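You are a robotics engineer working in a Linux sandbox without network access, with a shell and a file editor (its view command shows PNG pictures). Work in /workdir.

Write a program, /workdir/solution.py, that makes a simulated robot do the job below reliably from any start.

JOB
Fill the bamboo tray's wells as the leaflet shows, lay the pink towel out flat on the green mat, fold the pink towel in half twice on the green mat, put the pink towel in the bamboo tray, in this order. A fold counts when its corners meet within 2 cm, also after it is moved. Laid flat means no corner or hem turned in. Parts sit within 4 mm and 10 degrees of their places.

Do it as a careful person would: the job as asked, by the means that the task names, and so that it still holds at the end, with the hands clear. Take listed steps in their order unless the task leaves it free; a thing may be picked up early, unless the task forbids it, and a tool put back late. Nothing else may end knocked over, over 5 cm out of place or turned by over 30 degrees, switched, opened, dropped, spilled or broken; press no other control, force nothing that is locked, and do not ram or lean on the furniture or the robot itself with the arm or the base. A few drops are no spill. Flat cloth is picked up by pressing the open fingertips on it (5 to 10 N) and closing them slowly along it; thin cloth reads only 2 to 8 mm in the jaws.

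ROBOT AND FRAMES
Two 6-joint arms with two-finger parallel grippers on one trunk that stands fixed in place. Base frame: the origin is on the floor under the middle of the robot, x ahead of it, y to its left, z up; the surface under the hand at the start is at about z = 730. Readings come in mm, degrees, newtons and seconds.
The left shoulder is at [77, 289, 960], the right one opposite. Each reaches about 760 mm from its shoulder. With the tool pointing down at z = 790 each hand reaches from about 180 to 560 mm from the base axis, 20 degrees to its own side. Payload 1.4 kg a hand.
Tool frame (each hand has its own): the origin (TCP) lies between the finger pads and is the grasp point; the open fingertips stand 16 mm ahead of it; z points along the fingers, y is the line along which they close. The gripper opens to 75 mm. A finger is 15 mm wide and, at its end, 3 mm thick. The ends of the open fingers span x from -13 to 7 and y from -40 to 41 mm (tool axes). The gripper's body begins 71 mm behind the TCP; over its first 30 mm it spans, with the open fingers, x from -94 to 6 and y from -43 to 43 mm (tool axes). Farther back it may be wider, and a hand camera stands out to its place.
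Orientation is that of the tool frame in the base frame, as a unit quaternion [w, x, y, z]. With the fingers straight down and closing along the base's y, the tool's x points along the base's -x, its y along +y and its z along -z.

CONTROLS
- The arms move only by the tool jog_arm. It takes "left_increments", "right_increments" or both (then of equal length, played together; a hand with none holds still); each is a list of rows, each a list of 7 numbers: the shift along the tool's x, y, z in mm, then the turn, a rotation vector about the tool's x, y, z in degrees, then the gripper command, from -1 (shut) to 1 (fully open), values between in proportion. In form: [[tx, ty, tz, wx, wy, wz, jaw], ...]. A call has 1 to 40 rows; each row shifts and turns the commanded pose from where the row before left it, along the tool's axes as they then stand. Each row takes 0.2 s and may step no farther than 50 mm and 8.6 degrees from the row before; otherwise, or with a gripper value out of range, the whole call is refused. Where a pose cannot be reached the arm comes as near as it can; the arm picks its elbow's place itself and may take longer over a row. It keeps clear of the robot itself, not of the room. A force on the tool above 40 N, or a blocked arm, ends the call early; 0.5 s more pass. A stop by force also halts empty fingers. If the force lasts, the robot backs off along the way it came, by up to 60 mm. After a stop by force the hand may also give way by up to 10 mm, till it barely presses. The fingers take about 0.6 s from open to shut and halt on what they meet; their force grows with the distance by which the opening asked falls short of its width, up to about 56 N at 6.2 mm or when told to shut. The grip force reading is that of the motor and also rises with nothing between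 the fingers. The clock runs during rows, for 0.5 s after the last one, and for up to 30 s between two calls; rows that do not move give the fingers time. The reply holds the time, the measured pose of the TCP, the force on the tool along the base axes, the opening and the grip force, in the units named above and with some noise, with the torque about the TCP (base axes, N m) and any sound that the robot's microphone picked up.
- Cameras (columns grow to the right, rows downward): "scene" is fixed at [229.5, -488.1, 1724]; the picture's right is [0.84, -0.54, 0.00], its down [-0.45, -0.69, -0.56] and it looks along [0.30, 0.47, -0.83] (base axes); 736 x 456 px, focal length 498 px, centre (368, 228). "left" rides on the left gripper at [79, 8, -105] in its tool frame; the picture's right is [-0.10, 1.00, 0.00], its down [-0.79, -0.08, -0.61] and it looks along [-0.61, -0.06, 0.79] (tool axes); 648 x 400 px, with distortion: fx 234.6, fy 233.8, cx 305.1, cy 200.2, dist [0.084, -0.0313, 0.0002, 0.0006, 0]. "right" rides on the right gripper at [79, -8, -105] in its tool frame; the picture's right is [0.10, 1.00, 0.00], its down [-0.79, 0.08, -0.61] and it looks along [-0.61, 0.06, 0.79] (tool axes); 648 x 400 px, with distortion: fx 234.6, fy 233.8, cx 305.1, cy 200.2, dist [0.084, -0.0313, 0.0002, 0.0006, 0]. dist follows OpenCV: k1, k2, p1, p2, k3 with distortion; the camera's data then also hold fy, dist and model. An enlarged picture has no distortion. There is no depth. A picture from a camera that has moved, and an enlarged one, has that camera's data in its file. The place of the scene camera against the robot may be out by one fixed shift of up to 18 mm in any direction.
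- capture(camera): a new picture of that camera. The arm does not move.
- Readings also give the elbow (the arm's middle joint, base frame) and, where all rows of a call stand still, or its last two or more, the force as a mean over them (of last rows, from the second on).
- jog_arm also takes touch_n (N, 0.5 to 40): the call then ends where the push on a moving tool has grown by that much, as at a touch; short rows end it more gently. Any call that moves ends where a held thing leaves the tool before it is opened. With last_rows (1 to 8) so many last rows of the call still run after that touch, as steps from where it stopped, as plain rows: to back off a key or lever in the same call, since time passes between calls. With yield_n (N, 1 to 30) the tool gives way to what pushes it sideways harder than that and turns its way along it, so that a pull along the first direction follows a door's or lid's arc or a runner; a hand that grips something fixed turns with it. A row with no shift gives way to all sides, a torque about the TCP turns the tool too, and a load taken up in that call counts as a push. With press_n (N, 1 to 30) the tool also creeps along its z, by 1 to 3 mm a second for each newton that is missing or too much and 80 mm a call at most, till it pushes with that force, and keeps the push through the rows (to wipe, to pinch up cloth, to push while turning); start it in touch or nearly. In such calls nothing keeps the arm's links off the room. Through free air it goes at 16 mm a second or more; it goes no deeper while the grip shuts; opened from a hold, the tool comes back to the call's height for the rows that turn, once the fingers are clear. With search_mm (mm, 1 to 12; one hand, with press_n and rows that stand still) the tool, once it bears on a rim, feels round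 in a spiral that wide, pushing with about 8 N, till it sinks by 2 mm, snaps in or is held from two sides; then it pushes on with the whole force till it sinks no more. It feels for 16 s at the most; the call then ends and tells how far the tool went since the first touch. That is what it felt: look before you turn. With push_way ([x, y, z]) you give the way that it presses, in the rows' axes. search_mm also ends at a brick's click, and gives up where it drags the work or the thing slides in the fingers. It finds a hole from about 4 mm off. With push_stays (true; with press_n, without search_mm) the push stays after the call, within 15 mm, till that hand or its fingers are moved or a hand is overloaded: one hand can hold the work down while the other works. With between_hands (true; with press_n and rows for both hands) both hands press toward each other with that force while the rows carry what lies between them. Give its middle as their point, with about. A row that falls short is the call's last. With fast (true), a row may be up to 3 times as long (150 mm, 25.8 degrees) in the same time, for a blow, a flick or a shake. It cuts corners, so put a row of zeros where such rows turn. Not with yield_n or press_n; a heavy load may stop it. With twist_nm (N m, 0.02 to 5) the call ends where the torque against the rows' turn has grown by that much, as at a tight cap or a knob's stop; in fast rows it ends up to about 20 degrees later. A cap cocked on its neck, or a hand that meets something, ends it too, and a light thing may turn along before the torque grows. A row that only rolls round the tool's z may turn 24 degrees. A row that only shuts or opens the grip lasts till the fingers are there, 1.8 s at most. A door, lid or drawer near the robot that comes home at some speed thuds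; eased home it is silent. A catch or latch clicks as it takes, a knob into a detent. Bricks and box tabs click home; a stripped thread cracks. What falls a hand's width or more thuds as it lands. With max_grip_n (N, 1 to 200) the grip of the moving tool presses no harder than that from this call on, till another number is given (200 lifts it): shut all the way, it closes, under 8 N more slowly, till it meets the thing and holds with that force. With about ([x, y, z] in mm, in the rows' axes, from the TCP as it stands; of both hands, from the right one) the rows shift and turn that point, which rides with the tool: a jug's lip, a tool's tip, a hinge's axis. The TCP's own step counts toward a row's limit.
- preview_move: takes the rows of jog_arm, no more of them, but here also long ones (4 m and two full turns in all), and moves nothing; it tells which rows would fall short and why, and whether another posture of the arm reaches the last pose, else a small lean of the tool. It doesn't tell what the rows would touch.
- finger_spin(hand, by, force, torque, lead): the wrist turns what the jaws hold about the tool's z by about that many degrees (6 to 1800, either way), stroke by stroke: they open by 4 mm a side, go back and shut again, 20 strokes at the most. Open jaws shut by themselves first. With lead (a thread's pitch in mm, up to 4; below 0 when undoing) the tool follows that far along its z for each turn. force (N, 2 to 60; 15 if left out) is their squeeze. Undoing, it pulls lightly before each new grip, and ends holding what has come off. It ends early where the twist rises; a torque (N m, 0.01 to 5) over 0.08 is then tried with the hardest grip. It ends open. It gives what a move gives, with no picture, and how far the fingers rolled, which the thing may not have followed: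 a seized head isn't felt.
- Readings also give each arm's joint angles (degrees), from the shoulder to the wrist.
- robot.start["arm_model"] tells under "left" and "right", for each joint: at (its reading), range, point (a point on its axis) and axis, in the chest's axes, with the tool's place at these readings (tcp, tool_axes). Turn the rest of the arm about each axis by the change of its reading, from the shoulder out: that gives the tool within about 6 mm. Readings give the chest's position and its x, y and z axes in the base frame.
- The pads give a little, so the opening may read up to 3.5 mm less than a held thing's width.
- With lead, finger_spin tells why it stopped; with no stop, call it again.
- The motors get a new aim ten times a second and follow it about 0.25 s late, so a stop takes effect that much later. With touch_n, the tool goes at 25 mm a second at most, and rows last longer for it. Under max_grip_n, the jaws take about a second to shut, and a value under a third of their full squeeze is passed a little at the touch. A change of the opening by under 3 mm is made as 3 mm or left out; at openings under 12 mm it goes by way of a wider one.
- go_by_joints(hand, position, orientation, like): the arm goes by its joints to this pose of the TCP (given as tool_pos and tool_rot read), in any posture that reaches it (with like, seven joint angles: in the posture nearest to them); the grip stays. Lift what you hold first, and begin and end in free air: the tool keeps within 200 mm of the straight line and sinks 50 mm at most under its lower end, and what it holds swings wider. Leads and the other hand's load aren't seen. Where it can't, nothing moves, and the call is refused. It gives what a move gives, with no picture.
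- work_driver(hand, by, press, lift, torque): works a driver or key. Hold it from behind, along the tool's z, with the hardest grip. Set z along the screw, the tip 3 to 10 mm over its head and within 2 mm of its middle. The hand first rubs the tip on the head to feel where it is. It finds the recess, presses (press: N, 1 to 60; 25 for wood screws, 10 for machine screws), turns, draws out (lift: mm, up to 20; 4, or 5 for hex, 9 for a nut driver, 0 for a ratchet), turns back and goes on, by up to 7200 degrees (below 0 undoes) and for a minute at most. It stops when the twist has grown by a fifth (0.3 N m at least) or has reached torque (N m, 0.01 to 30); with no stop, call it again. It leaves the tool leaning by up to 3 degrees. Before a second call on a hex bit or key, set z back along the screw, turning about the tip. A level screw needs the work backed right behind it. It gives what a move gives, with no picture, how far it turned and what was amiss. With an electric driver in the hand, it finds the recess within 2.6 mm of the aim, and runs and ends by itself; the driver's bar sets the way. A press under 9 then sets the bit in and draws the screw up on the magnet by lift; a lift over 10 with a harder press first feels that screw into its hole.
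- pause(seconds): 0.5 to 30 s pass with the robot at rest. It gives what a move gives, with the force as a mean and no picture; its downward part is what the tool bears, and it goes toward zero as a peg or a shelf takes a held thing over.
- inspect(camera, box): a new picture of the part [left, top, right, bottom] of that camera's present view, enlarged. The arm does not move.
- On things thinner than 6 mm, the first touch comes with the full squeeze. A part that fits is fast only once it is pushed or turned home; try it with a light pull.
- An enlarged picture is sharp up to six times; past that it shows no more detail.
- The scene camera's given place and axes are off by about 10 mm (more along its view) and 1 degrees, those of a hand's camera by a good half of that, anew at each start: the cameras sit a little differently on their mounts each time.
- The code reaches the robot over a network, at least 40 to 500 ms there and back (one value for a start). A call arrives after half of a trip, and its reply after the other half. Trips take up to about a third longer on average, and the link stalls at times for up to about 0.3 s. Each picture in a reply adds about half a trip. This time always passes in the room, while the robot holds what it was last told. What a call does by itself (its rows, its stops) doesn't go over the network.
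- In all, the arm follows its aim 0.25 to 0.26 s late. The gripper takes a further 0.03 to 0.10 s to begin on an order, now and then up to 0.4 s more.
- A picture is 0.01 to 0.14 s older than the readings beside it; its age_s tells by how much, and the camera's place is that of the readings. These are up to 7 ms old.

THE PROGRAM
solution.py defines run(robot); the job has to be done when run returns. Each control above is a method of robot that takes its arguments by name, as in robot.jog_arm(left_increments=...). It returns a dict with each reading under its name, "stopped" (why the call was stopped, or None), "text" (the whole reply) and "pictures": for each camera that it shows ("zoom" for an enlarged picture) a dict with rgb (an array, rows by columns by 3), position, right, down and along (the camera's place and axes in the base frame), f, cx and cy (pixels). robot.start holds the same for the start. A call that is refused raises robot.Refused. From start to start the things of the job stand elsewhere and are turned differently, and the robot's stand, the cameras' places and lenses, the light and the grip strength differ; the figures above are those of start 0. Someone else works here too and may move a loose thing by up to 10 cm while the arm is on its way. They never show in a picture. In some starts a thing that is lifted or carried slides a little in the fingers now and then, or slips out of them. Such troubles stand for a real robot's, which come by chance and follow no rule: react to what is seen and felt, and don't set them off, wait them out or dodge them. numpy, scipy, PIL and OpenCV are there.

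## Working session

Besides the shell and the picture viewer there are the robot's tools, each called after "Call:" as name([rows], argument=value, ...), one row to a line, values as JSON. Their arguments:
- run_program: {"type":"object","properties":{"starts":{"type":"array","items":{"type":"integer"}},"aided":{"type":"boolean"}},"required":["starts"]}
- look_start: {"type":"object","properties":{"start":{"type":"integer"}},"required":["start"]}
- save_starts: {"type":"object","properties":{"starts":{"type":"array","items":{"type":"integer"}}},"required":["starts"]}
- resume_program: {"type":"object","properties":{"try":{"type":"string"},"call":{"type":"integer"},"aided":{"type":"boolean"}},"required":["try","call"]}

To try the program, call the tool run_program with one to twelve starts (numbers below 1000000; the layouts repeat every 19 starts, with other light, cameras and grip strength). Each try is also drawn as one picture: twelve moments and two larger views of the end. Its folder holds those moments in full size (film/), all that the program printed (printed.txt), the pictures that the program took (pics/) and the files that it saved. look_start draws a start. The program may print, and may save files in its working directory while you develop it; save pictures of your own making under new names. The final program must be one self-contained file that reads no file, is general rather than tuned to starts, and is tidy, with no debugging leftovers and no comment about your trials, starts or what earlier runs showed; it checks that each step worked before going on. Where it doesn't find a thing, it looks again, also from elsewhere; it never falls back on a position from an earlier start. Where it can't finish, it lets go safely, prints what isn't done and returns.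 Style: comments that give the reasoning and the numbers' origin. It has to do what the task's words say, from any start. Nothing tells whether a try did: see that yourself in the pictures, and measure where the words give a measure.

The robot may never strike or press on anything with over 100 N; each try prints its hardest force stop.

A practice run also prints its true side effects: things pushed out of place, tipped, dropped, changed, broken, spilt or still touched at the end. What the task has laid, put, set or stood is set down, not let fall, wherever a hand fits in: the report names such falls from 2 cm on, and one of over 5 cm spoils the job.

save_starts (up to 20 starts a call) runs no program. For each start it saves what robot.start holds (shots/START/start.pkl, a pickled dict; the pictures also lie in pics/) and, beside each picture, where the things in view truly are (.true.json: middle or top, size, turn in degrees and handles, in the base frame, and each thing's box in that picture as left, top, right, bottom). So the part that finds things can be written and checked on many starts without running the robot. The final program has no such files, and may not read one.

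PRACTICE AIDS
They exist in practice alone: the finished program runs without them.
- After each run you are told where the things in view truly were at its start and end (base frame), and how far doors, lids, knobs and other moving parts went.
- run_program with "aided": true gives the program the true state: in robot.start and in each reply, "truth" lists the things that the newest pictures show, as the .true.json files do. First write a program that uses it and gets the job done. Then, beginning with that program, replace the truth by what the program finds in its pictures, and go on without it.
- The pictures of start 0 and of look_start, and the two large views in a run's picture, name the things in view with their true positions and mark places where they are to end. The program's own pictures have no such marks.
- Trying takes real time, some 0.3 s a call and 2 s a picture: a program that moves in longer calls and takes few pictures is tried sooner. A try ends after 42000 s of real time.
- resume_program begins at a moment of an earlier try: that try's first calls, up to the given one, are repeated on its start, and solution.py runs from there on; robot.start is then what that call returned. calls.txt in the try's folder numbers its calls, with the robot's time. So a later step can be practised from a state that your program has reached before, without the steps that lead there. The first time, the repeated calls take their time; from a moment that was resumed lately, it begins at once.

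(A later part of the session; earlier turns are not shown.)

```bash
cd /workdir && cat p4_parts.py
```

```text
# ---------------------------------------------------------------------------------------------
# Seeing the parts. They are known by their bodies' colours, since glare can bleach their tops.
# ---------------------------------------------------------------------------------------------

def is_milky(rgb):
    red, blue, light = chroma(rgb)
    return ramp(red, -0.12, -0.05) * ramp(abs(blue + 0.08), 0.26, 0.16) * ramp(
        red, 0.28, 0.2) * ramp(light, 45, 70)


def is_red(rgb):
    red, blue, _ = chroma(rgb)
    return ramp(red, 0.6, 0.85) * ramp(blue, -0.55, -0.35)


def is_blue(rgb):
    red, blue, light = chroma(rgb)
    return ramp(red, 0.0, -0.1) * ramp(blue, 0.12, 0.22) * ramp(light, 30, 50)


def is_yellow(rgb):
    red, blue, _ = chroma(rgb)
    return ramp(red, 0.58, 0.45) * ramp(blue, -0.8, -1.05)


def is_purple(rgb):
    red, blue, light = chroma(rgb)
    return (ramp(red, -0.02, 0.05) * ramp(blue, 0.1, 0.17) * ramp(blue - 0.45 * red, 0.02, 0.08)
            * ramp(light, 30, 50))


# In the leaflet's order, which is also that of the wells. `levels` are (height above the foot,
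# radius) of slices that have the part's colour, and `width` is that of its top. A bottle is held
# with many times its weight; the block is foam and gets a gentler `grip`.
Part = collections.namedtuple("Part", "name colour levels width grip square")
PARTS = (Part("base coat", is_milky, ((74, 5), (58, 5), (43, 7)), 16, 25, False),
         Part("colour coat", is_red, ((23, 11),), 16, 25, False),
         Part("gloss coat", is_blue, ((25, 11),), 16, 25, False),
         Part("nail oil", is_yellow, ((16, 11),), 16, 25, False),
         Part("sanding block", is_purple, ((66, 11), (10, 11)), 25, 14, True))
PART_HEIGHT, BLOCK_HALF = 74.0, 12.2


def ground_at(tray, point):
    """The height of what a part would stand on here: the mat, the tray's floor or a well's."""
    u, v, _ = from_base(tray, point)
    if abs(u) > TRAY_HALF[0] or abs(v) > TRAY_HALF[1]:
        return MAT_Z
    return WELL_FLOOR_Z if v > RACK_FROM_V else TRAY_FLOOR_Z


def spot_part(calibration, pictures, part, around, radius):
    """Roughly where the part's foot is, within `radius` of a place, and how well that fits, up to
    1: its colour in all of its slices, and not in a ring around the first of them."""
    plan = Plan(around[:2] - radius - 30, around[:2] + radius + 30, 2)
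    offsets = np.hypot(*np.mgrid[-12:13, -12:13]) * plan.cell

    def mean_in(shape, layer):
        return cv2.filter2D(np.float32(layer), -1, np.float32(shape / shape.sum()))

    total, views = 0, 0
    for picture in pictures:
        slices = [(plan.view(picture, TRAY_FLOOR_Z + height), offsets <= size)
                  for height, size in part.levels]
        seen = np.min([mean_in(disc, view.max(-1) > 0) for view, disc in slices], 0)
        seen *= length(plan.xy - picture.place[:2]) < 1.3 * (picture.place[2] - MAT_Z)
        score = np.min([mean_in(disc, part.colour(view)) for view, disc in slices], 0)
        if part.colour is is_milky:
            # Glaring wood is milky too, but has no spot that outshines three quarters of what is
            # 12 mm around it. The nail oil's white cap has one, over a yellow body.
            shine = mean_in(offsets <= 4, np.log(slices[0][0][..., 2] + 6))
            beside = [np.roll(shine, np.int32(6.5 * toward(a)[:2]), (0, 1)) for a in range(0, 360, 45)]
            score *= ramp(shine - np.sort(beside, 0)[5], 0.05, 0.6)
            score -= 3 * mean_in(offsets <= 13, is_yellow(plan.view(picture, TRAY_FLOOR_Z + 16)))
        else:
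            score -= mean_in(abs(offsets - 20) < 2, part.colour(slices[0][0]))
        total, views = total + seen * score, views + seen
    u, v, _ = from_base(calibration.mat, plan.points(0)).transpose(2, 0, 1)
    score = (total / (views + 0.2) * in_box(u, v, MAT_HALF[0] - 20, MAT_HALF[1] - 20)
             * (length(plan.xy - around[:2]) <= radius))
    cell = np.unravel_index(score.argmax(), score.shape)
    foot = at_height(plan.xy[cell], 0)
    return at_height(foot, ground_at(calibration.tray, foot)), score[cell]


def fit_top(picture, part, guess, reach, yaws=(0,)):
    """The middle and turn of a part's top in an enlarged picture, within `reach` of a guess at the
    right height, and its outline's contrast: 0.5 or more for a true top. The outline goes where
    the colour steps across each of its eight pieces and not along them; the root of each step is
    taken so that no single strong edge can win."""
    best = (guess, yaws[0], 0.0)
    for step, span in ((0.8, reach), (0.15, 0.9)):
        plan = Plan(best[0][:2] - span - 24, best[0][:2] + span + 24, step / 2)
        view = plan.view(picture, guess[2])
        view[~picture.holds(picture.project(plan.points(guess[2])))] = np.nan
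        view = cv2.GaussianBlur(view, (0, 0), max(0.25 / plan.cell, 1.2))
        view = np.log(view + 25)  # steps count alike in light and in shadow
        shifts = np.arange(-span, span + 0.01, step)
        middles = best[0][:2] + np.stack(np.meshgrid(shifts, shifts), -1).reshape(-1, 1, 2)

        def steps(rim, way):
            cells = [((middles + (rim + side * step * way)[:, :2] - plan.low) / plan.cell)
                     .astype(np.float32) for side in (0.75, -0.75)]
            outer, inner = (cv2.remap(view, c[..., 1], c[..., 0], cv2.INTER_LINEAR) for c in cells)
            return np.nan_to_num(outer - inner).reshape(-1, 8, 5, 3)

        best = (*best[:2], -1.0)
        radii = np.arange(*(11.7, 12.6) if part.square else (5.6, 8.3), max(step / 2, 0.2))
        for yaw, radius in itertools.product(yaws, radii):
            if part.square:
                out = np.repeat([toward(yaw + 90 * k) for k in range(4)], 10, 0)
                rim = radius * out + np.cross(Z, out) * np.tile(np.linspace(-10, 10, 10), 4)[:, None]
            else:
                out = np.array([toward(angle) for angle in range(0, 360, 9)])
                rim = radius * out
            across, along = length(steps(rim, out).mean(2)), length(steps(rim, np.cross(Z, out)))
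            score = np.sqrt(np.maximum(across - along.mean(2), 0)).mean(1)
            if score.max() > best[2]:
                best = (at_height(middles[score.argmax(), 0], guess[2]), yaw, score.max())
        if step > 0.5:
            contrast = best[2]
            yaws = best[1] + np.arange(-3, 3.1, 0.5) if part.square else yaws
    return best[0], best[1], contrast


def part_edges(part):
    """Points and tangents, five to a piece, of the level edges that a hand's camera sees on a part
    in its jaws; the foot is the origin and x points to the camera. The first set tells best where
    the part is along the pads, the second how far it has slid."""
    if part.square:  # the near edge of its foot; the far edge of its top
        return [straight((x, -8, z), (x, 8, z), -X, 0.79)
                for x, z in ((BLOCK_HALF, 0), (-BLOCK_HALF, PART_HEIGHT))]
    # The rim of the glass foot and the cap's lower end; with them, the white ring on its top.
    low = np.vstack([np.roll(circle(z * Z, radius, count), seen // 2, 0)[:seen]
                     for z, radius, count, seen in ((0.2, 13.8, 76, 30), (39.3, 8, 38, 15))])
    return low, np.vstack([low, circle(PART_HEIGHT * Z, 6.9, 30)])


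def edge_contrast(picture, part, points, tangents):
    """For each piece of five points, the root of how much more the colour changes across it than
    along it, in 1.2 mm. For the block only purple counts, as the rack's edges run beside its own."""
    per_mm = picture.focal[0] / 160  # a held part is about 160 mm from the camera
    view = cv2.GaussianBlur(picture.rgb, (0, 0), 0.3 * per_mm)
    view = np.dstack([ramp(chroma(view)[1], -0.1, 0.4)] * 3) if part.square else np.log(view + 25)
    pixels = picture.project(points)
    way = unit(picture.project(points + tangents) - pixels)
    right, down = (cv2.remap(cv2.Sobel(view, -1, *order) * per_mm * 1.2 / 8,
                             *np.float32(pixels).transpose(2, 0, 1), cv2.INTER_LINEAR)
                   for order in ((1, 0), (0, 1)))
    across, along = ((right * a + down * b).reshape(len(points), -1, 5, 3)
                     for a, b in ((way[..., 1:], -way[..., :1]), (way[..., :1], way[..., 1:])))
    return np.sqrt(np.maximum(length(across.mean(2)) - length(along).mean(2), 0))


def well_of(calibration, number):
    return to_base(calibration.tray, (WELL_U[number], WELL_V, WELL_FLOOR_Z))


def shows_tray(picture):
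    return picture.fitted[1:].sum() >= 25


def view_tray(rig, earlier=()):
    """A picture of the tray from above. If the tray isn't where it was, it is found anew."""
    calibration = rig.calibration
    for _ in range(3):
        corners = to_base(calibration.tray, [(u, v, PARTS_TOP) for u in (-110, 0, 110)
                                             for v in (-150, 0, 165)])
        pictures = [look_over(rig, corners, earlier)]
        if shows_tray(pictures[0]):
            return pictures[0]
        pictures.append(look_over(rig, corners, [*earlier, *pictures]))
        refit_tray(rig, pictures)
    raise Trouble("the tray cannot be made out")


def find_parts(rig, seated, views):
    """The feet of all five parts; those in `seated` are in their wells. At least so many views
    are taken, and more until every other part has been seen."""
    calibration, pictures = rig.calibration, []
    for _ in range(4):
        pictures.append(view_tray(rig, pictures))
        spots = [(well_of(calibration, number), 1) if number in seated
                 else spot_part(calibration, pictures, part, at_height(calibration.tray, 0), 260)
                 for number, part in enumerate(PARTS)]
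        spots = dev_spots(rig, spots)  # DEV
        if len(pictures) >= views and min(s for _, s in spots) > (0.3 if len(pictures) == 1 else 0.2):
            feet = [foot for foot, _ in spots]
            rig.standing = [(*from_base(calibration.tray, foot)[:2], 18, 18) for foot in feet]
            return feet
    raise Trouble("not all of the parts can be seen standing")


# ---------------------------------------------------------------------------------------------
# Filling the wells
# ---------------------------------------------------------------------------------------------

# The point between the pads that goes on a part's axis, 10 mm under its top: the fingertips then
# end 6 mm or more above a bottle's shoulder.
PADS, HOLD_HEIGHT = vec(-3, 0, 0), PART_HEIGHT - 10
CARRY_GAP = 17  # under a carried part: room for it to slide, yet too little for a fall
# Outer corners of a finger (x, thickness, z in tool axes), which widens like a wedge from its end.
FINGER_POINTS = np.array([(x, thick, z) for z, back, thick in ((16, -13, 3), (0, -28, 8), (-20, -46, 14))
                          for x in (back, back / 2, 7)], float)


def part_pose(foot, axes):
    return foot + HOLD_HEIGHT * Z - axes @ PADS, axes


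def finger_gap(pose, opening, feet):
    """The least distance between the fingers and the upper halves of the parts with these feet."""
    finger = FINGER_POINTS + Y * opening / 2
    points = pose[0] + np.vstack([finger, finger * (1, -1, 1)]) @ pose[1].T
    gaps = [np.maximum(length((points - foot)[:, :2]) - radius, points[:, 2] - foot[2] - PART_HEIGHT)
            for foot, radius in feet]
    return min(gap.min() for gap in gaps)


def plan_grasp(rig, number, feet, yaw):
    """The hand, its axes at the part, and its turn on the way to the well. The part stays upright,
    so one pitch has to reach both places; and it is turned no more than it must be."""
    part, foot, well = PARTS[number], feet[number], well_of(rig.calibration, number)
    others = [(feet[k], 17 if PARTS[k].square else 9) for k in range(len(PARTS)) if k != number]
    square_up = wrap(rig.calibration.tray[2] - yaw, 90) if part.square else 0
    options = []
    for hand in HANDS:
        radial = bearing(well - ARM_BASE[hand])
        for heading, pitch, spin in itertools.product(
                yaw + np.arange(0, 360, 90 if part.square else 15), range(-20, 41, 5),
                (0, 90, -90) if part.square else (0, 40, -40)):
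            cost = (abs(pitch - 5) + abs(wrap(heading - radial)) / 6 + 2 * abs(spin)
                    + length(well - ARM_BASE[hand]) / 10)
            options.append((cost, hand, heading, pitch, spin + square_up))
    for _, hand, heading, pitch, spin in sorted(options):
        axes = attitude(heading, pitch)
        ends = [(foot, axes, part.width + 26), (well, turn(Z * spin) @ axes, part.width + 11)]
        if all(rig.room(hand, *part_pose(point + up * Z, held)) > 2
               and finger_gap(part_pose(point, held), opening, others) > 1.5
               for point, held, opening in ends for up in (0, 55)):
            return hand, axes, spin
    raise Trouble(f"no hand can take the {part.name} to its well")


def way_to_well(tray, start, number, others):
    """Places for a carried part's foot up to the front of its well. It goes round the others
    just above the tray's floor, and over them only if it must."""
    gate = to_base(tray, (WELL_U[number], WELL_V - 48, 0))
    others = np.array(others) * (1, 1, 0)
    nodes = np.vstack([start * (1, 1, 0), gate] + [circle(foot, 48, 8)[:, 0] for foot in others])
    legs = nodes[None] - nodes[:, None]
    costs = length(legs) + 1e-3
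    for foot in others:
        along = np.clip(((foot - nodes[:, None]) * legs).sum(-1) / costs**2, 0, 1)
        costs[length(nodes[:, None] + along[..., None] * legs - foot) < 41] = np.inf
    _, before = csgraph.dijkstra(costs, indices=1, return_predecessors=True)
    if before[0] < 0:
        return [at_height(point, PARTS_TOP + CARRY_GAP) for point in (start, to_base(tray, (WELL_U[number], WELL_V, 0)))]
    node, way = 0, [nodes[0]]
    while node != 1:
        way += [*np.linspace(nodes[node], nodes[before[node]], 2 + int(costs[node, before[node]] / 15))[1:]]
        node = before[node]
    u, v, _ = from_base(tray, way).T
    from_walls = np.min([TRAY_HALF[0] - abs(u), v + TRAY_HALF[1], RACK_FROM_V - v], 0)
    return [at_height(point, RACK_Z + CARRY_GAP - (RACK_Z - TRAY_FLOOR_Z) * ramp(gap, 26, 46))
            for point, gap in zip(way, from_walls)]


def sight_part(rig, hand, part, foot):
    """Looks at a part close before the open hand, and gives its foot and its turn; None if it or
    the tray has been moved away, or if it doesn't stand upright."""
    picture = rig.look(hand)
    rough, score = spot_part(rig.calibration, [picture], part, foot, 30)
    note("sight", part.name, rough - foot, score, picture.fitted)  # DEV
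    rough, score = dev_spots(rig, [(rough, score)], PARTS.index(part))[0]  # DEV
    if score < 0.15 or not shows_tray(picture):
        return None
    top = rough + PART_HEIGHT * Z
    close = rig.close_up(picture, circle(top, 36, 8)[:, 0], 0)
    top, yaw, contrast = fit_top(close, part, top, 12, rig.calibration.tray[2]
                                 + np.arange(-45, 45, 5 if part.square else 90))
    note("top", top - rough, yaw, contrast)  # DEV
    return (top - PART_HEIGHT * Z, yaw) if contrast > 0.42 else None


def press_down(rig, hand, force, openings, **options):
    """Lets the hand creep straight down till it presses with that force, a row for each opening."""
    down = [round(float(k), 3) for k in -rig.pose(hand)[1][2]]
    return rig.grip({hand: openings}, press_n=force, push_way=down, **options)


HELD_BOX = (205, 80, 405, 250)  # holds all of a gripped part


class Held:
    """A part that a hand has just gripped where it stood; the pads have centred and squared it."""

    def __init__(self, rig, hand, part, foot):
        self.rig, self.hand, self.part = rig, hand, part
        place, axes = rig.pose(hand)
        self.foot_in_tool = (foot - place) @ axes * (1, 0, 1)
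        self.heading = bearing(axes[:, 1]) - 90
        self.pitch = math.degrees(math.atan2(-axes[2, 0], -axes[2, 2]))
        # A bottle's faint edges tell its place about as well as the look before the grip did.
        self.edges = part_edges(part)
        self.follow(self.snap(), self.edges[0], X, (-7, 7), 1 if part.square else 0.5)

    def snap(self):
        picture = self.rig.snap(self.hand, HELD_BOX)
        keep("held", picture)  # DEV
        return picture

    def follow(self, picture, edges, way, limits, trust=1.0, least=0.0):
        """Finds how far the part's edges lie off along a way (in the axes of part_edges) and takes
        that into account, unless it is less than `least`."""
        place, axes = picture.tool
        near = unit(at_height(axes[:, 0], 0))
        upright = np.stack([near, np.cross(Z, near), Z], 1)
        offsets = np.arange(*limits, 0.25)
        shifts = (offsets[:, None, None] * way + np.array([-Y, 0 * Y, Y])).reshape(-1, 1, 3)
        points = place + axes @ self.foot_in_tool + (shifts + edges[:, 0]) @ upright.T
        score = edge_contrast(picture, self.part, points, edges[:, 1] @ upright.T).mean(1)
        score = score.reshape(-1, 3).max(1)
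        offset = offsets[np.argmax(score - 0.004 * abs(offsets))]
        note("follow", way, offset, score.max())  # DEV
        if score.max() > 0.3 and abs(offset) >= least:
            self.foot_in_tool = self.foot_in_tool + trust * offset * (upright @ way) @ axes

    def check(self):
        """Follows what has happened to the lifted part: it may slide, and the soft block may also
        tilt, which moves its foot along the pads. False if the part has slipped out."""
        if self.is_there():
            picture = self.snap()
            self.follow(picture, self.edges[1], -Z, (-6, 22), least=4.5)
            if self.part.square:
                self.follow(picture, self.edges[0], X, (-12, 12))
        return self.is_there()

    def foot(self):
        place, axes = self.rig.pose(self.hand)
        return place + axes @ self.foot_in_tool

    def pose(self, foot, heading):
        axes = attitude(heading, self.pitch)
        return foot - axes @ self.foot_in_tool, axes

    def is_there(self):
        give = 9 if self.part.square else 3.5  # foam reads thinner the harder it is held
        return -give < self.rig.width[self.hand] - self.part.width < 3


def take_part(rig, number, feet):
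    """Grips a part by its top. Gives it as Held, with the heading that it needs at its well; None
    if it was not where it had been seen."""
    part, calibration = PARTS[number], rig.calibration
    yaw = calibration.tray[2]
    for _ in range(3):
        planned, planned_yaw = feet[number], yaw
        hand, axes, spin = plan_grasp(rig, number, feet, yaw)
        note("plan", part.name, hand, bearing(-axes[:, 0]), math.degrees(math.asin(-axes[2, 0])), spin)  # DEV
        rig.travel({hand: part_pose(planned + 50 * Z, axes), other(hand): rest_pose(other(hand))},
                   {hand: part.width + 26}, rest=2)
        seen = sight_part(rig, hand, part, planned)
        if seen is None:
            return None
        feet[number], yaw = seen[0], seen[1] if part.square else yaw
        if length(feet[number] - planned) < 10 and abs(yaw - planned_yaw) < 8:
            break
    else:
        return None
    axes, in_tray = turn(Z * (yaw - planned_yaw)) @ axes, from_base(calibration.tray, feet[number])
    if not rig.move({hand: [part_pose(feet[number] + up * Z, axes) for up in (32, 0)]}, 70, rest=1):
        return None
    # A finger that met the cap first would tip the bottle, so the hand is centred once more.
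    picture = rig.look(hand)
    feet[number] = to_base(calibration.tray, in_tray)
    note("centre", picture.fitted, (rig.pose(hand)[0] - part_pose(feet[number], axes)[0]) @ axes)  # DEV
    rig.settle({hand: part_pose(feet[number], axes)}, within=1.5, tries=2)
    rig.grip({hand: [part.width + 8, 0]}, rest=1, max_grip_n=part.grip)
    held = Held(rig, hand, part, feet[number])
    dev_held(rig, held, "gripped", look=True)  # DEV
    return (held, held.heading + spin) if held.is_there() else None


def lower_bottle(rig, held, number, heading, along):
    """A well leaves a bottle 1.5 mm all round, and its rounded foot finds the way from 1 mm more.
    Coming down in steps takes out what friction has left, on the side where it will stay."""
    def above(height):
        return held.pose(at_height(well_of(rig.calibration, number), RACK_Z + height)
                         + along * toward(heading), heading)

    for height in (10, 7, 4.5, 3, 2):
        rig.move({held.hand: [above(height)]}, 30, rest=1)
        if height == 7:
            rig.look(held.hand)
        if height < 5 and length((rig.pose(held.hand)[0] - above(0)[0])[:2]) < 0.9:
            break
    rig.move({held.hand: [above(-3)]}, 30, rest=1)


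def lower_block(rig, held, number, heading, side):
    """The block has 1 mm all round and foam does not slide off a rim. So it is tilted: its lowest
    corner dips in well clear of the walls, goes over into the well's outer corner (on this `side`
    of the rack, if the arm reaches), and there the block rights itself as it sinks."""
    def stage(side, inset, height, tilt):
        tray = rig.calibration.tray
        diagonal = turn(Z * tray[2]) @ vec(1, side, 0)
        foot = at_height(well_of(rig.calibration, number), RACK_Z + height) - inset * diagonal
        place, axes = held.pose(foot, heading + wrap(tray[2] - heading, 90))
        corner, lean = foot + BLOCK_HALF * diagonal, turn(np.cross(Z, unit(diagonal)) * tilt)
        return corner + lean @ (place - corner), lean @ axes

    side = max(side, -side, key=lambda s: min(rig.room(held.hand, *stage(s, -2.5, -3.5, 18)), 1))
    rig.move({held.hand: [stage(side, 4, 8, 18)]}, 80, rest=2)
    rig.look(held.hand)
    for inset, height, tilt in ((4, 3, 18), (4, -3.5, 18), (-2.5, -3.5, 18), (-2, -7, 9), (-0.5, -10, 0)):
        rig.move({held.hand: [stage(side, inset, height, tilt)]}, 30, rest=1)
        dev_held(rig, held, f"stage {inset} {height} {tilt}", number)  # DEV


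def sink_part(rig, held, number, heading):
    """Lowers the held part into its well, aiming by pictures of the rack. True once it is in. The
    pads centre a bottle between them but not along them, so one that lands on the rim is tried
    again a step farther along."""
    hand = held.hand

    def depth():
        return RACK_Z - held.foot()[2]

    lower, variants = ((lower_block, (-1, 1)) if held.part.square
                       else (lower_bottle, (0, -2.3, 2.3, -4.6, 4.6, 0)))
    for variant in variants:
        above = at_height(well_of(rig.calibration, number), RACK_Z + CARRY_GAP)
        rig.move({hand: [held.pose(above, heading)]}, 80, rest=2)
        if not shows_tray(rig.look(hand)) or not held.check():
            return False
        dev_held(rig, held, "hover", number, look=True)  # DEV
        lower(rig, held, number, heading, variant)
        before = -math.inf
        while before + 3 < depth() < RACK_Z - WELL_FLOOR_Z - 2:
            before = depth()
            press_down(rig, hand, 3, [0] * 10)
            dev_held(rig, held, f"pressed {variant}", number)  # DEV
        if depth() >= 12:
            return held.is_there()
        rig.shift({hand: (depth() + 8) * Z}, 40)
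    return False


def leave_part(rig, hand, part):
    """Opens by 5 mm a side, which keeps the fingers off the next well's part, and rises clear."""
    rig.grip({hand: max(rig.width[hand], part.width + 10)}, rest=1)
    place, axes = rig.pose(hand)
    above = at_height(place, max(place[2], PARTS_TOP + 42))
    rig.move({hand: [(above, axes)]}, 100)
    rig.grip({hand: 55}, rest=1)


def seat_part(rig, number, feet):
    """One try at taking a part to its well; it ends with the hands empty and above the parts.
    True if the part is then seen standing in its well."""
    taken = take_part(rig, number, feet)
    sunk = False
    if taken is not None:
        held, heading = taken
        start, hand = feet[number], held.hand
        way = way_to_well(rig.calibration.tray, start, number, feet[:number] + feet[number + 1:])
        stages = list(zip(way, np.linspace(held.heading, heading, len(way))))
        rig.move({hand: [held.pose(*stages[0])]}, 50, rest=1)
        if held.check():
            rig.move({hand: [held.pose(*stage) for stage in stages]}, 110)
        sunk = held.is_there() and sink_part(rig, held, number, heading)
        if not sunk and held.is_there():  # back to where it stood, to be gripped afresh
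            rig.move({hand: [held.pose(*stage) for stage in stages[::-1]]}, 80, rest=1)
            if held.check():
                rig.move({hand: [held.pose(start + 3 * Z, held.heading)]}, 40)
                press_down(rig, hand, 3, [0] * 8)
    for low in [hand for hand in HANDS if rig.pose(hand)[0][2] < PARTS_TOP + 35]:
        leave_part(rig, low, PARTS[number])
    if not sunk:
        return False
    rig.calibration.empty_wells.discard(number)
    picture = rig.look(hand)
    top = well_of(rig.calibration, number) + PART_HEIGHT * Z
    seen, _, contrast = fit_top(rig.close_up(picture, circle(top, 25, 8)[:, 0], 0), PARTS[number],
                                top, 7, [rig.calibration.tray[2]])
    note("seated?", seen - top, contrast)  # DEV
    return contrast > 0.4 and length(seen - top) < 5


def fill_wells(rig):
    seated = set()
    for number, part in enumerate(PARTS):
        for attempt in range(5):
            # In a single view glare may pass for the white base coat, and parts may hide others.
            if seat_part(rig, number, find_parts(rig, seated, 1 if number and not attempt else 2)):
                seated.add(number)
                break
            rig.calibration.empty_wells.add(number)
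        else:
            raise Trouble(f"the {part.name} does not go into its well")
```

```bash
cd /workdir && cat p1_base.py && cat p3_move.py
```

```text
import collections
import itertools
import math

import cv2
import numpy as np
from scipy import ndimage
from scipy.sparse import csgraph

# ---------------------------------------------------------------------------------------------
# Geometry. Millimetres, degrees and newtons; base frame unless a name says otherwise.
# ---------------------------------------------------------------------------------------------

HANDS = ("left", "right")
X, Y, Z = np.eye(3)
MAT_Z = 730.0  # the table's height, from the job's text
TIP_AHEAD = 16.0  # the fingertips stand this far ahead of the TCP, from the job's text


class Trouble(Exception):
    """A step that cannot be finished; the text says why."""


def vec(*numbers):
    return np.array(numbers, float)


def length(v):
    return np.linalg.norm(v, axis=-1)


def unit(v):
    return v / (length(v)[..., None] + 1e-9)


def at_height(point, z):
    return vec(point[0], point[1], z)


def bearing(v):
    return math.degrees(math.atan2(v[1], v[0]))


def toward(angle):
    return vec(math.cos(math.radians(angle)), math.sin(math.radians(angle)), 0)


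def wrap(angle, period=360.0):
    return (angle + period / 2) % period - period / 2


def ramp(x, zero, one):
    """0 at `zero`, 1 at `one`, linear between and flat outside."""
    return np.clip((x - zero) / (one - zero), 0, 1)


def turn(rotation_vector):
    return cv2.Rodrigues(np.radians(np.asarray(rotation_vector, float)))[0]


def turn_vector(rotation):
    """Inverse of turn(), for turns of less than half a circle."""
    axis = (rotation - rotation.T)[[2, 0, 1], [1, 2, 0]] / 2
    return unit(axis) * math.degrees(math.atan2(length(axis), (np.trace(rotation) - 1) / 2))


def from_quaternion(q):
    angle = 2 * math.atan2(length(vec(*q[1:])), q[0])
    return turn(unit(vec(*q[1:])) * math.degrees(angle))


def attitude(heading, pitch=0.0, roll=0.0):
    """Tool axes with the fingers down and the hand's camera looking toward `heading`; then the
    fingertips are swung forward by `pitch` and toward the tool's +y by `roll`."""
    return turn(Z * heading) @ turn(Y * -pitch) @ turn(X * roll) @ np.diag([-1.0, 1.0, -1.0])


def leaning(rotation, way, angle):
    """`rotation` with the fingertips swung by `angle` toward the level direction `way`."""
    return turn(np.cross(unit(at_height(way, 0)), Z) * angle) @ rotation


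def to_base(pose, points):
    """Points given in a flat frame (x, y, yaw) on the table, in the base frame."""
    return np.asarray(points, float) @ turn(Z * pose[2]).T + at_height(pose, 0)


def from_base(pose, points):
    return (np.asarray(points, float) - at_height(pose, 0)) @ turn(Z * pose[2])


# ---------------------------------------------------------------------------------------------
# The arms. The links are the distances between the joint points of robot.start["arm_model"].
# ---------------------------------------------------------------------------------------------

ARM_BASE = {"left": vec(60, 300, 960), "right": vec(60, -300, 960)}
SHOULDER_OUT, UPPER_ARM, FOREARM, WRIST_LINK = 20.0, 264.0, vec(-60, 0, 245), 74.0
WRIST_TO_TCP = vec(44, 0, 166.2)
CAMERA_AT = {"left": vec(79, 8, -105), "right": vec(79, -8, -105)}
# The joints' ranges less a few degrees for the calibration offsets. The elbow is straight at 14
# degrees and is kept well short of that, where the arm would be weak along its length.
JOINT_LOW = vec(-135, -80, 26, -85, -80, -113)
JOINT_HIGH = vec(135, 110, 160, 85, 80, 113)


def forward(hand, q):
    """The TCP's place and axes at these joint angles."""
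    axes = turn(Z * q[0])
    place = ARM_BASE[hand] + axes[:, 0] * SHOULDER_OUT
    for angle, link in zip(q[1:4], (Z * UPPER_ARM, FOREARM, Z * WRIST_LINK)):
        axes = axes @ turn(Y * angle)
        place = place + axes @ link
    axes = axes @ turn(X * q[4]) @ turn(Z * q[5])
    return place + axes @ WRIST_TO_TCP, axes


def inverse(hand, place, axes):
    """Joint angles for a pose, elbow up; a pose too far away gives a straight elbow."""
    wrist = place - axes @ WRIST_TO_TCP - ARM_BASE[hand]
    yaw = bearing(wrist)
    m = turn(Z * -yaw) @ axes
    pitch = math.atan2(m[0, 2], m[2, 2]) % (2 * math.pi)
    out = math.hypot(wrist[0], wrist[1]) - SHOULDER_OUT - WRIST_LINK * math.sin(pitch)
    up = wrist[2] - WRIST_LINK * math.cos(pitch)
    forearm = math.hypot(FOREARM[0], FOREARM[2])
    bend = math.acos(max(-1, min(1, (out**2 + up**2 - UPPER_ARM**2 - forearm**2)
                                 / (2 * UPPER_ARM * forearm))))
    shoulder = math.atan2(out, up) - math.atan2(forearm * math.sin(bend),
                                                UPPER_ARM + forearm * math.cos(bend))
    elbow = bend - math.atan2(FOREARM[0], FOREARM[2])
    side, roll = math.asin(max(-1, min(1, -m[1, 2]))), math.atan2(m[1, 0], m[1, 1])
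    return vec(yaw, *np.degrees([shoulder, elbow, pitch - shoulder - elbow, side, roll]))


def joint_room(q):
    """Degrees to the nearest joint limit; below zero the pose is out of reach."""
    return float(np.minimum(q - JOINT_LOW, JOINT_HIGH - q).min())


# ---------------------------------------------------------------------------------------------
# Moving. All poses here are true ones; the calibration turns them into the robot's own.
# ---------------------------------------------------------------------------------------------

# How far friction leaves each joint behind its command, measured on moves through free air.
LAG = vec(0.08, 0.28, 0.2, 0.42, 0.35, 0.42)
ROW_SECONDS, ROWS_A_CALL = 0.2, 40
FULL_OPENING = 75.0
PARTS_TOP = 816.0  # no part stands higher, in the tray or in its well
# The hand's bulk in tool axes, from the job's text: fingertips, the corners of the gripper's
# body with its rails, the camera, and the wrist's motors.
HAND_POINTS = np.array(
    [(x, y, 16) for x in (-13, 7) for y in (-12, 12)]
    + [(x, y, z) for x in (-94, 6) for y in (-55, 55) for z in (-71, -101)]
    + [(x, y, z) for x in (62, 102) for y in (-28, 28) for z in (-85, -128)]
    + [(-44 + x, y, -180) for x, y in ((-70, 0), (70, 0), (0, -70), (0, 70))], float)


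def eased(count):
    """`count` fractions up to 1 that speed up over the first two rows and slow down over the last
    three, so that the soft joints do not overshoot and what hangs in the hand does not swing."""
    k = np.arange(count)
    speed = np.minimum(1, np.minimum((k + 1) / 2.5, (count - k) / 3.5))
    return np.cumsum(speed) / speed.sum()


class Rig:
    """The robot, with what is known about it and the table."""

    def __init__(self, robot):
        self.robot = robot
        self.calibration = Calibration(robot.start)
        self.leaflet = None
        self.standing = [(0, 0, *TRAY_HALF)]  # where parts stand in the tray: u, v and half sizes
        self.joints, self.width, self.jaw, self.aim = {}, {}, {}, {}
        self._read(robot.start)
        for hand in HANDS:
            self.aim[hand] = self.joints[hand]
            self.jaw[hand] = min(self.width[hand] + 0.5, FULL_OPENING)

    def _read(self, reply):
        self.reply = reply
        for hand in HANDS:
            if hand + "_tool_pos" in reply:
                self.joints[hand] = inverse(hand, vec(*reply[hand + "_tool_pos"]),
                                            from_quaternion(reply[hand + "_tool_rot"]))
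                self.width[hand] = reply[hand + "_width"]

    def pose(self, hand):
        return forward(hand, self.joints[hand] + self.calibration.offsets(hand))

    def joints_for(self, hand, place, axes):
        return inverse(hand, place, axes) - self.calibration.offsets(hand)

    def room(self, hand, place, axes):
        """How freely the hand can take this pose: the least of its joints' room (degrees) and of
        half its distance (mm) from the things around. Below zero it can't."""
        points = place + HAND_POINTS @ axes.T
        # The beam that carries the arms ends 135 mm ahead of the base axis and below z = 900.
        gaps = [np.maximum(points[:, 0] - 150, points[:, 2] - 910).min(),
                points[4:, 2].min() - MAT_Z - 8]
        if self.leaflet is not None:
            # It leans back by about 25 degrees and is 265 mm high; 15 mm are kept from it.
            u, v, z = from_base(self.leaflet, points).T
            gaps.append(np.max([0.4 * (z - MAT_Z) - u, abs(v) - LEAFLET_HALF,
                                z - MAT_Z - 265], 0).min() - 15)
        u, v, z = from_base(self.calibration.tray, points[4:]).T
        for at_u, at_v, half_u, half_v, top in [(0, 0, *TRAY_HALF, RACK_Z)] + [
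                (*box, PARTS_TOP) for box in self.standing]:
            gaps.append(np.max([abs(u - at_u) - half_u, abs(v - at_v) - half_v, z - top], 0).min() - 6)
        return min(joint_room(self.joints_for(hand, place, axes)), min(gaps) / 2)

    def _rows(self, hand, joint_rows, openings):
        """jog_arm rows that lead the joints through these angles. Each joint is commanded ahead
        by its lag, to the side that it moves to. Also gives how far each joint last went one way."""
        before = self.joints[hand]
        lead, run = self.aim[hand] - before, np.zeros(6)
        place, axes = forward(hand, before + lead)
        rows = []
        for q, opening in zip(joint_rows, openings):
            step = q - before
            run = np.where(step * run < 0, 0, run) + step
            lead = lead + (LAG * np.sign(step) - lead) * (1 - np.exp(-abs(step) / 0.2))
            new_place, new_axes = forward(hand, q + lead)
            rows.append([*((new_place - place) @ axes), *turn_vector(axes.T @ new_axes),
                         2 * opening / FULL_OPENING - 1])
            before, place, axes = q, new_place, new_axes
        self.aim[hand], self.jaw[hand] = before + lead, openings[-1]
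        return [[round(float(number), 4) for number in row] for row in rows], run

    def play(self, joint_rows, openings=None, rest=0, **options):
        """Runs rows of joint angles for one hand or both, then `rest` still rows. `openings`
        gives a hand's opening in mm, as one number or one for each row. True if nothing stopped it."""
        rows, runs = {}, {}
        for hand, qs in joint_rows.items():
            opening = np.broadcast_to((openings or {}).get(hand, self.jaw[hand]), len(qs))
            rows[hand], runs[hand] = self._rows(hand, [*qs] + [qs[-1]] * rest,
                                                [*opening] + [opening[-1]] * rest)
        for first in range(0, len(qs) + rest, ROWS_A_CALL):
            self._read(self.robot.jog_arm(**{hand + "_increments": some[first:first + ROWS_A_CALL]
                                             for hand, some in rows.items()}, **options))
            if self.reply["stopped"]:
                break
        # The command itself is not reported. After a stop or a press it is where the hand is;
        # otherwise a joint that has been moving shows by how much the reckoning has drifted.
        for hand, run in runs.items():
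            lead, due = self.aim[hand] - self.joints[hand], LAG * np.sign(run)
            lead = np.where(abs(run) > 1, due + np.clip((lead - due) / 2, -LAG, LAG),
                            np.clip(lead, -1.5 * LAG, 1.5 * LAG))
            self.aim[hand] = self.joints[hand] + lead * (not self.reply["stopped"]
                                                         and "press_n" not in options)
        return not self.reply["stopped"]

    def move(self, paths, speed=150.0, openings=None, rest=0, **options):
        """Leads one hand or both in straight lines through lists of poses, equally many for each.
        `speed` is in mm a second; turning by a degree takes as long as going 5 mm."""
        keys = {hand: [self.pose(hand), *poses] for hand, poses in paths.items()}
        legs = np.max([[max(length(b[0] - a[0]), 5 * length(turn_vector(a[1].T @ b[1])), 1e-3)
                        for a, b in zip(poses, poses[1:])] for poses in keys.values()], 0)
        steady = legs.sum() / (speed * ROW_SECONDS)
        count = math.ceil(steady + min(2.2, 2 * steady))
        phases = np.interp(eased(count) * legs.sum(), np.r_[0, np.cumsum(legs)],
                           range(len(legs) + 1))
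        joint_rows = {hand: [] for hand in keys}
        for hand, poses in keys.items():
            for phase in phases:
                leg = min(int(phase), len(legs) - 1)
                (a, a_axes), (b, b_axes), part = poses[leg], poses[leg + 1], phase - leg
                q = self.joints_for(hand, a + part * (b - a),
                                    a_axes @ turn(part * turn_vector(a_axes.T @ b_axes)))
                if joint_room(q) < min(-3, joint_room(self.joints[hand]) - 1):
                    note("out of reach", hand, a + part * (b - a), q)  # DEV
                    raise Trouble(f"the way is out of the {hand} arm's reach")
                joint_rows[hand].append(q)
        return self.play(joint_rows, openings, rest, **options)

    def travel(self, goals, openings=None, rest=1):
        """Takes empty hands to poses by their joints, which always stays within reach, lifted
        where the arc between would dip below the lower of its ends."""
        goal = {hand: self.joints_for(hand, *pose) for hand, pose in goals.items()}
        count = 3
        while True:
            joint_rows, longest = {}, 0
            for hand, q in goal.items():
                start = self.joints[hand]
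                floor = min(forward(hand, start)[0][2], forward(hand, q)[0][2], 900)
                poses, joint_rows[hand] = [forward(hand, start)], []
                for part in eased(count):
                    row = start + part * (q - start)
                    place, axes = forward(hand, row)
                    if place[2] < floor - 1:
                        row = inverse(hand, at_height(place, floor), axes)
                    joint_rows[hand].append(row)
                    poses.append(forward(hand, row))
                longest = max([longest] + [max(length(b[0] - a[0]) / 44,
                                               length(turn_vector(a[1].T @ b[1])) / 6.8)
                                           for a, b in zip(poses, poses[1:])])
            if longest <= 1:  # rows stay short of jog_arm's limits, with the lead added
                break
            count += 1
        if not self.play(joint_rows, openings, rest):
            raise Trouble("an arm was stopped on its way: " + self.reply["stopped"])

    def settle(self, goals, within=1.0, tries=4):
        """Corrects until the readings put the fingertips within so many mm of their goals."""
        for _ in range(tries):
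            off = {hand: [pose] for hand, pose in goals.items()
                   if length(self.pose(hand)[0] - pose[0]) > within}
            if not off:
                return
            self.move(off, speed=60)

    def shift(self, offsets, speed=100.0, **options):
        """Moves hands by offsets, without turning them."""
        return self.move({hand: [(self.pose(hand)[0] + offset, self.pose(hand)[1])]
                          for hand, offset in offsets.items()}, speed, **options)

    def grip(self, openings, **options):
        """Only opens or shuts: each hand goes through its openings (mm), one a row."""
        openings = {hand: np.atleast_1d(some) for hand, some in openings.items()}
        return self.play({hand: [self.joints[hand]] * len(some) for hand, some in openings.items()},
                         openings, **options)

    def snap(self, hand, box=None):
        """A picture from a hand's camera; with `box`, that part of it enlarged."""
        if box is None:
            data = self.robot.capture(camera=hand)["pictures"][hand]
        else:
            data = self.robot.inspect(camera=hand, box=[int(b) for b in box])["pictures"]["zoom"]
        return self.calibration.take(data, hand)

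    def look(self, hand):
        """A whole picture with the hand itself blacked out, placed by the edges it shows."""
        picture = self.snap(hand)
        picture.rgb[picture.hand_mask(self.width[hand])] = 0
        self.calibration.loosen_tray()
        picture.fitted = self.calibration.observe(picture)
        keep("look", picture)  # DEV
        return picture

    def close_up(self, picture, points, margin):
        """An enlarged picture of the points, from where the whole `picture` was just taken."""
        pixels = picture.project(np.asarray(points))
        low = np.clip(pixels.min(0) - margin, 0, picture.size - 40)
        high = np.clip(pixels.max(0) + margin, low + 40, picture.size)
        close = self.snap(picture.hand, [*low, *high])
        keep("close", close)  # DEV
        return close


# ---------------------------------------------------------------------------------------------
# The first look round
# ---------------------------------------------------------------------------------------------

SIDE = {"left": 1, "right": -1}
TIPS_BOX = (195, 110, 415, 246)  # holds both open fingertips wherever the camera sits on its mount
# Views for the left hand, mirrored for the right: place, heading, pitch and roll. They are high
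# above the table, on its near half, and differ in every joint so that the offsets show.
SURVEY_VIEWS = (((260, 210, 1000), 0, 8, 0), ((330, 330, 990), -50, 10, 12),
                ((300, 170, 960), 35, 5, -12), ((370, 260, 930), -10, 12, 0))
SPARE_VIEWS = (((300, 480, 1000), -20, 12, 0), ((380, 180, 1020), 60, 15, 0))


def mirrored(hand, place, heading, pitch, roll):
    s = SIDE[hand]
    return vec(*place) * (1, s, 1), attitude(s * heading, pitch, s * roll)


def rest_pose(hand):
    """Above the near edge of the table on the hand's own side, out of the other's way."""
    return mirrored(hand, (250, 400, 980), 10, 5, 0)


def fit_best(calibration, part, spread, guesses, pictures, outline):
    """Fits the pictures from each guess of the mat's or the tray's pose. Gives, best first, how
    many points of that outline fitted and the calibration that goes with it."""
    before, fits = (calibration.state, calibration.cov), []
    for guess in guesses:
        calibration.state, calibration.cov = before[0].copy(), before[1].copy()
        calibration.forget(part, spread, guess)
        fitted = calibration.observe(*pictures)
        fits.append((fitted[outline], calibration.state, calibration.cov))
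    calibration.state, calibration.cov = before
    note("fits", guesses, [int(fit[0]) for fit in fits])  # DEV
    return sorted(fits, key=lambda fit: -fit[0])


def adopt(calibration, fit, pictures):
    calibration.state, calibration.cov = fit[1:]
    for picture in pictures:
        calibration.observe(picture)


def fit_mat(rig, pictures):
    """Finds the mat and fits it to the pictures. Uncalibrated views disagree by centimetres, so
    besides the best placement the best one square to the robot is tried, for either hand's views."""
    guesses = [find_mat(pictures, range(-20, 21, 2)), find_mat(pictures, [0])]
    guesses += [find_mat([p for p in pictures if p.hand == hand], [0]) for hand in HANDS]
    guesses = [guess for k, guess in enumerate(guesses)
               if all(length((guess - other) * (1, 1, 6)) > 30 for other in guesses[:k])]
    best = fit_best(rig.calibration, Calibration.MAT, (25, 25, 3), guesses, pictures, 0)[0]
    found = best[0] > 35 * len(pictures)  # a true fit has 60 points a picture or more
    if found:
        adopt(rig.calibration, best, pictures)
    return found


def fit_tray(rig, pictures):
    """Finds the tray anew and fits it to the pictures. The end with the wells is the one at which
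    clearly more of their rims fit."""
    pose = find_tray(pictures)
    if pose is None:
        return False
    best, other = fit_best(rig.calibration, Calibration.TRAY, (15, 15, 4),
                           [pose, pose - 180 * Z], pictures, 2)
    found = best[0] > 30 + 1.5 * other[0]
    if found:
        adopt(rig.calibration, best, pictures)
    return found


def refit_tray(rig, pictures):
    """Fits a tray that has been shifted. Its wells may be filled by now, so the end that has them
    is taken to point about as it did."""
    pose = find_tray(pictures)
    if pose is not None:
        pose[2] = rig.calibration.tray[2] + wrap(pose[2] - rig.calibration.tray[2], 180)
        best, = fit_best(rig.calibration, Calibration.TRAY, (15, 15, 4), [pose], pictures, 1)
        if best[0] > 30 * len(pictures):
            adopt(rig.calibration, best, pictures)


def survey(rig):
    """Calibrates both hands and finds the mat, the tray and the leaflet. Gives the pictures."""
    calibration = rig.calibration
    pictures, tip_views, uncalibrated = [], {hand: [] for hand in HANDS}, set(HANDS)
    for number, view in enumerate(SURVEY_VIEWS + SPARE_VIEWS, 1):
        rig.travel({hand: mirrored(hand, *view) for hand in HANDS},
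                   {hand: FULL_OPENING for hand in HANDS}, rest=2)
        for hand in HANDS:
            pictures.append(rig.snap(hand))
            if hand in uncalibrated:
                tip_views[hand].append(rig.snap(hand, TIPS_BOX))
        if number < len(SURVEY_VIEWS):
            continue
        for hand in sorted(uncalibrated):
            tips = find_fingertips(tip_views[hand])
            if tips is not None and calibration.fit_fingertips(tip_views[hand][-1], tips):
                uncalibrated.remove(hand)
        for picture in pictures:
            calibration.pose(picture)
            if picture.hand not in uncalibrated:
                picture.rgb[picture.hand_mask(FULL_OPENING)] = 0
        if not uncalibrated and fit_mat(rig, pictures) and fit_tray(rig, pictures):
            rig.leaflet = find_leaflet(pictures)
            for picture in pictures: keep("survey", picture)  # DEV
            return pictures
    raise Trouble("the fingertips, the mat or the tray could not be made out")


def other(hand):
    return HANDS[hand == "left"]


def look_over(rig, points, earlier=(), hands=HANDS):
    """Takes an empty hand to where its camera sees the most of the points, as steeply as it can
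    and from another side than the earlier pictures did, and gives the picture."""
    middle, options = points.mean(0), []
    for hand in hands:
        radial = bearing(middle - ARM_BASE[hand])
        mount, mount_axes = rig.calibration.camera_in_tool(hand)
        for swing, back, height in itertools.product((0, -35, 35, -70, 70), (30, 110, 190, 270),
                                                     (380, 310)):
            eye = at_height(middle, MAT_Z + height) - back * toward(radial + swing)
            # The picture is clear of the fingers from the tool's axis to 38 degrees ahead of it.
            axes = attitude(radial + swing, math.degrees(math.atan2(back, height)) - 19)
            pose = eye - axes @ mount, axes
            if rig.room(hand, *pose) < 3:
                continue
            local = (points - eye) @ axes @ mount_axes
            across, down = local[:, 0] / local[:, 2], local[:, 1] / local[:, 2]
            seen = (abs(across) < 1.1) & (down > -0.76) & (down < np.where(abs(across) < 0.15, 0.3, -0.15))
            fresh = min([length(eye - picture.place) for picture in earlier] + [220]) / 220
            options.append((seen.mean() + 0.6 * fresh - back / 1000 - abs(swing) / 700
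                            - length(pose[0] - rig.pose(hand)[0]) / 4000, hand, pose))
    if not options:
        raise Trouble("no camera can be brought over the place to be looked at")
    _, hand, pose = max(options, key=lambda option: option[0])
    rig.travel({hand: pose, other(hand): rest_pose(other(hand))}, {hand: FULL_OPENING}, rest=2)
    return rig.look(hand)
```

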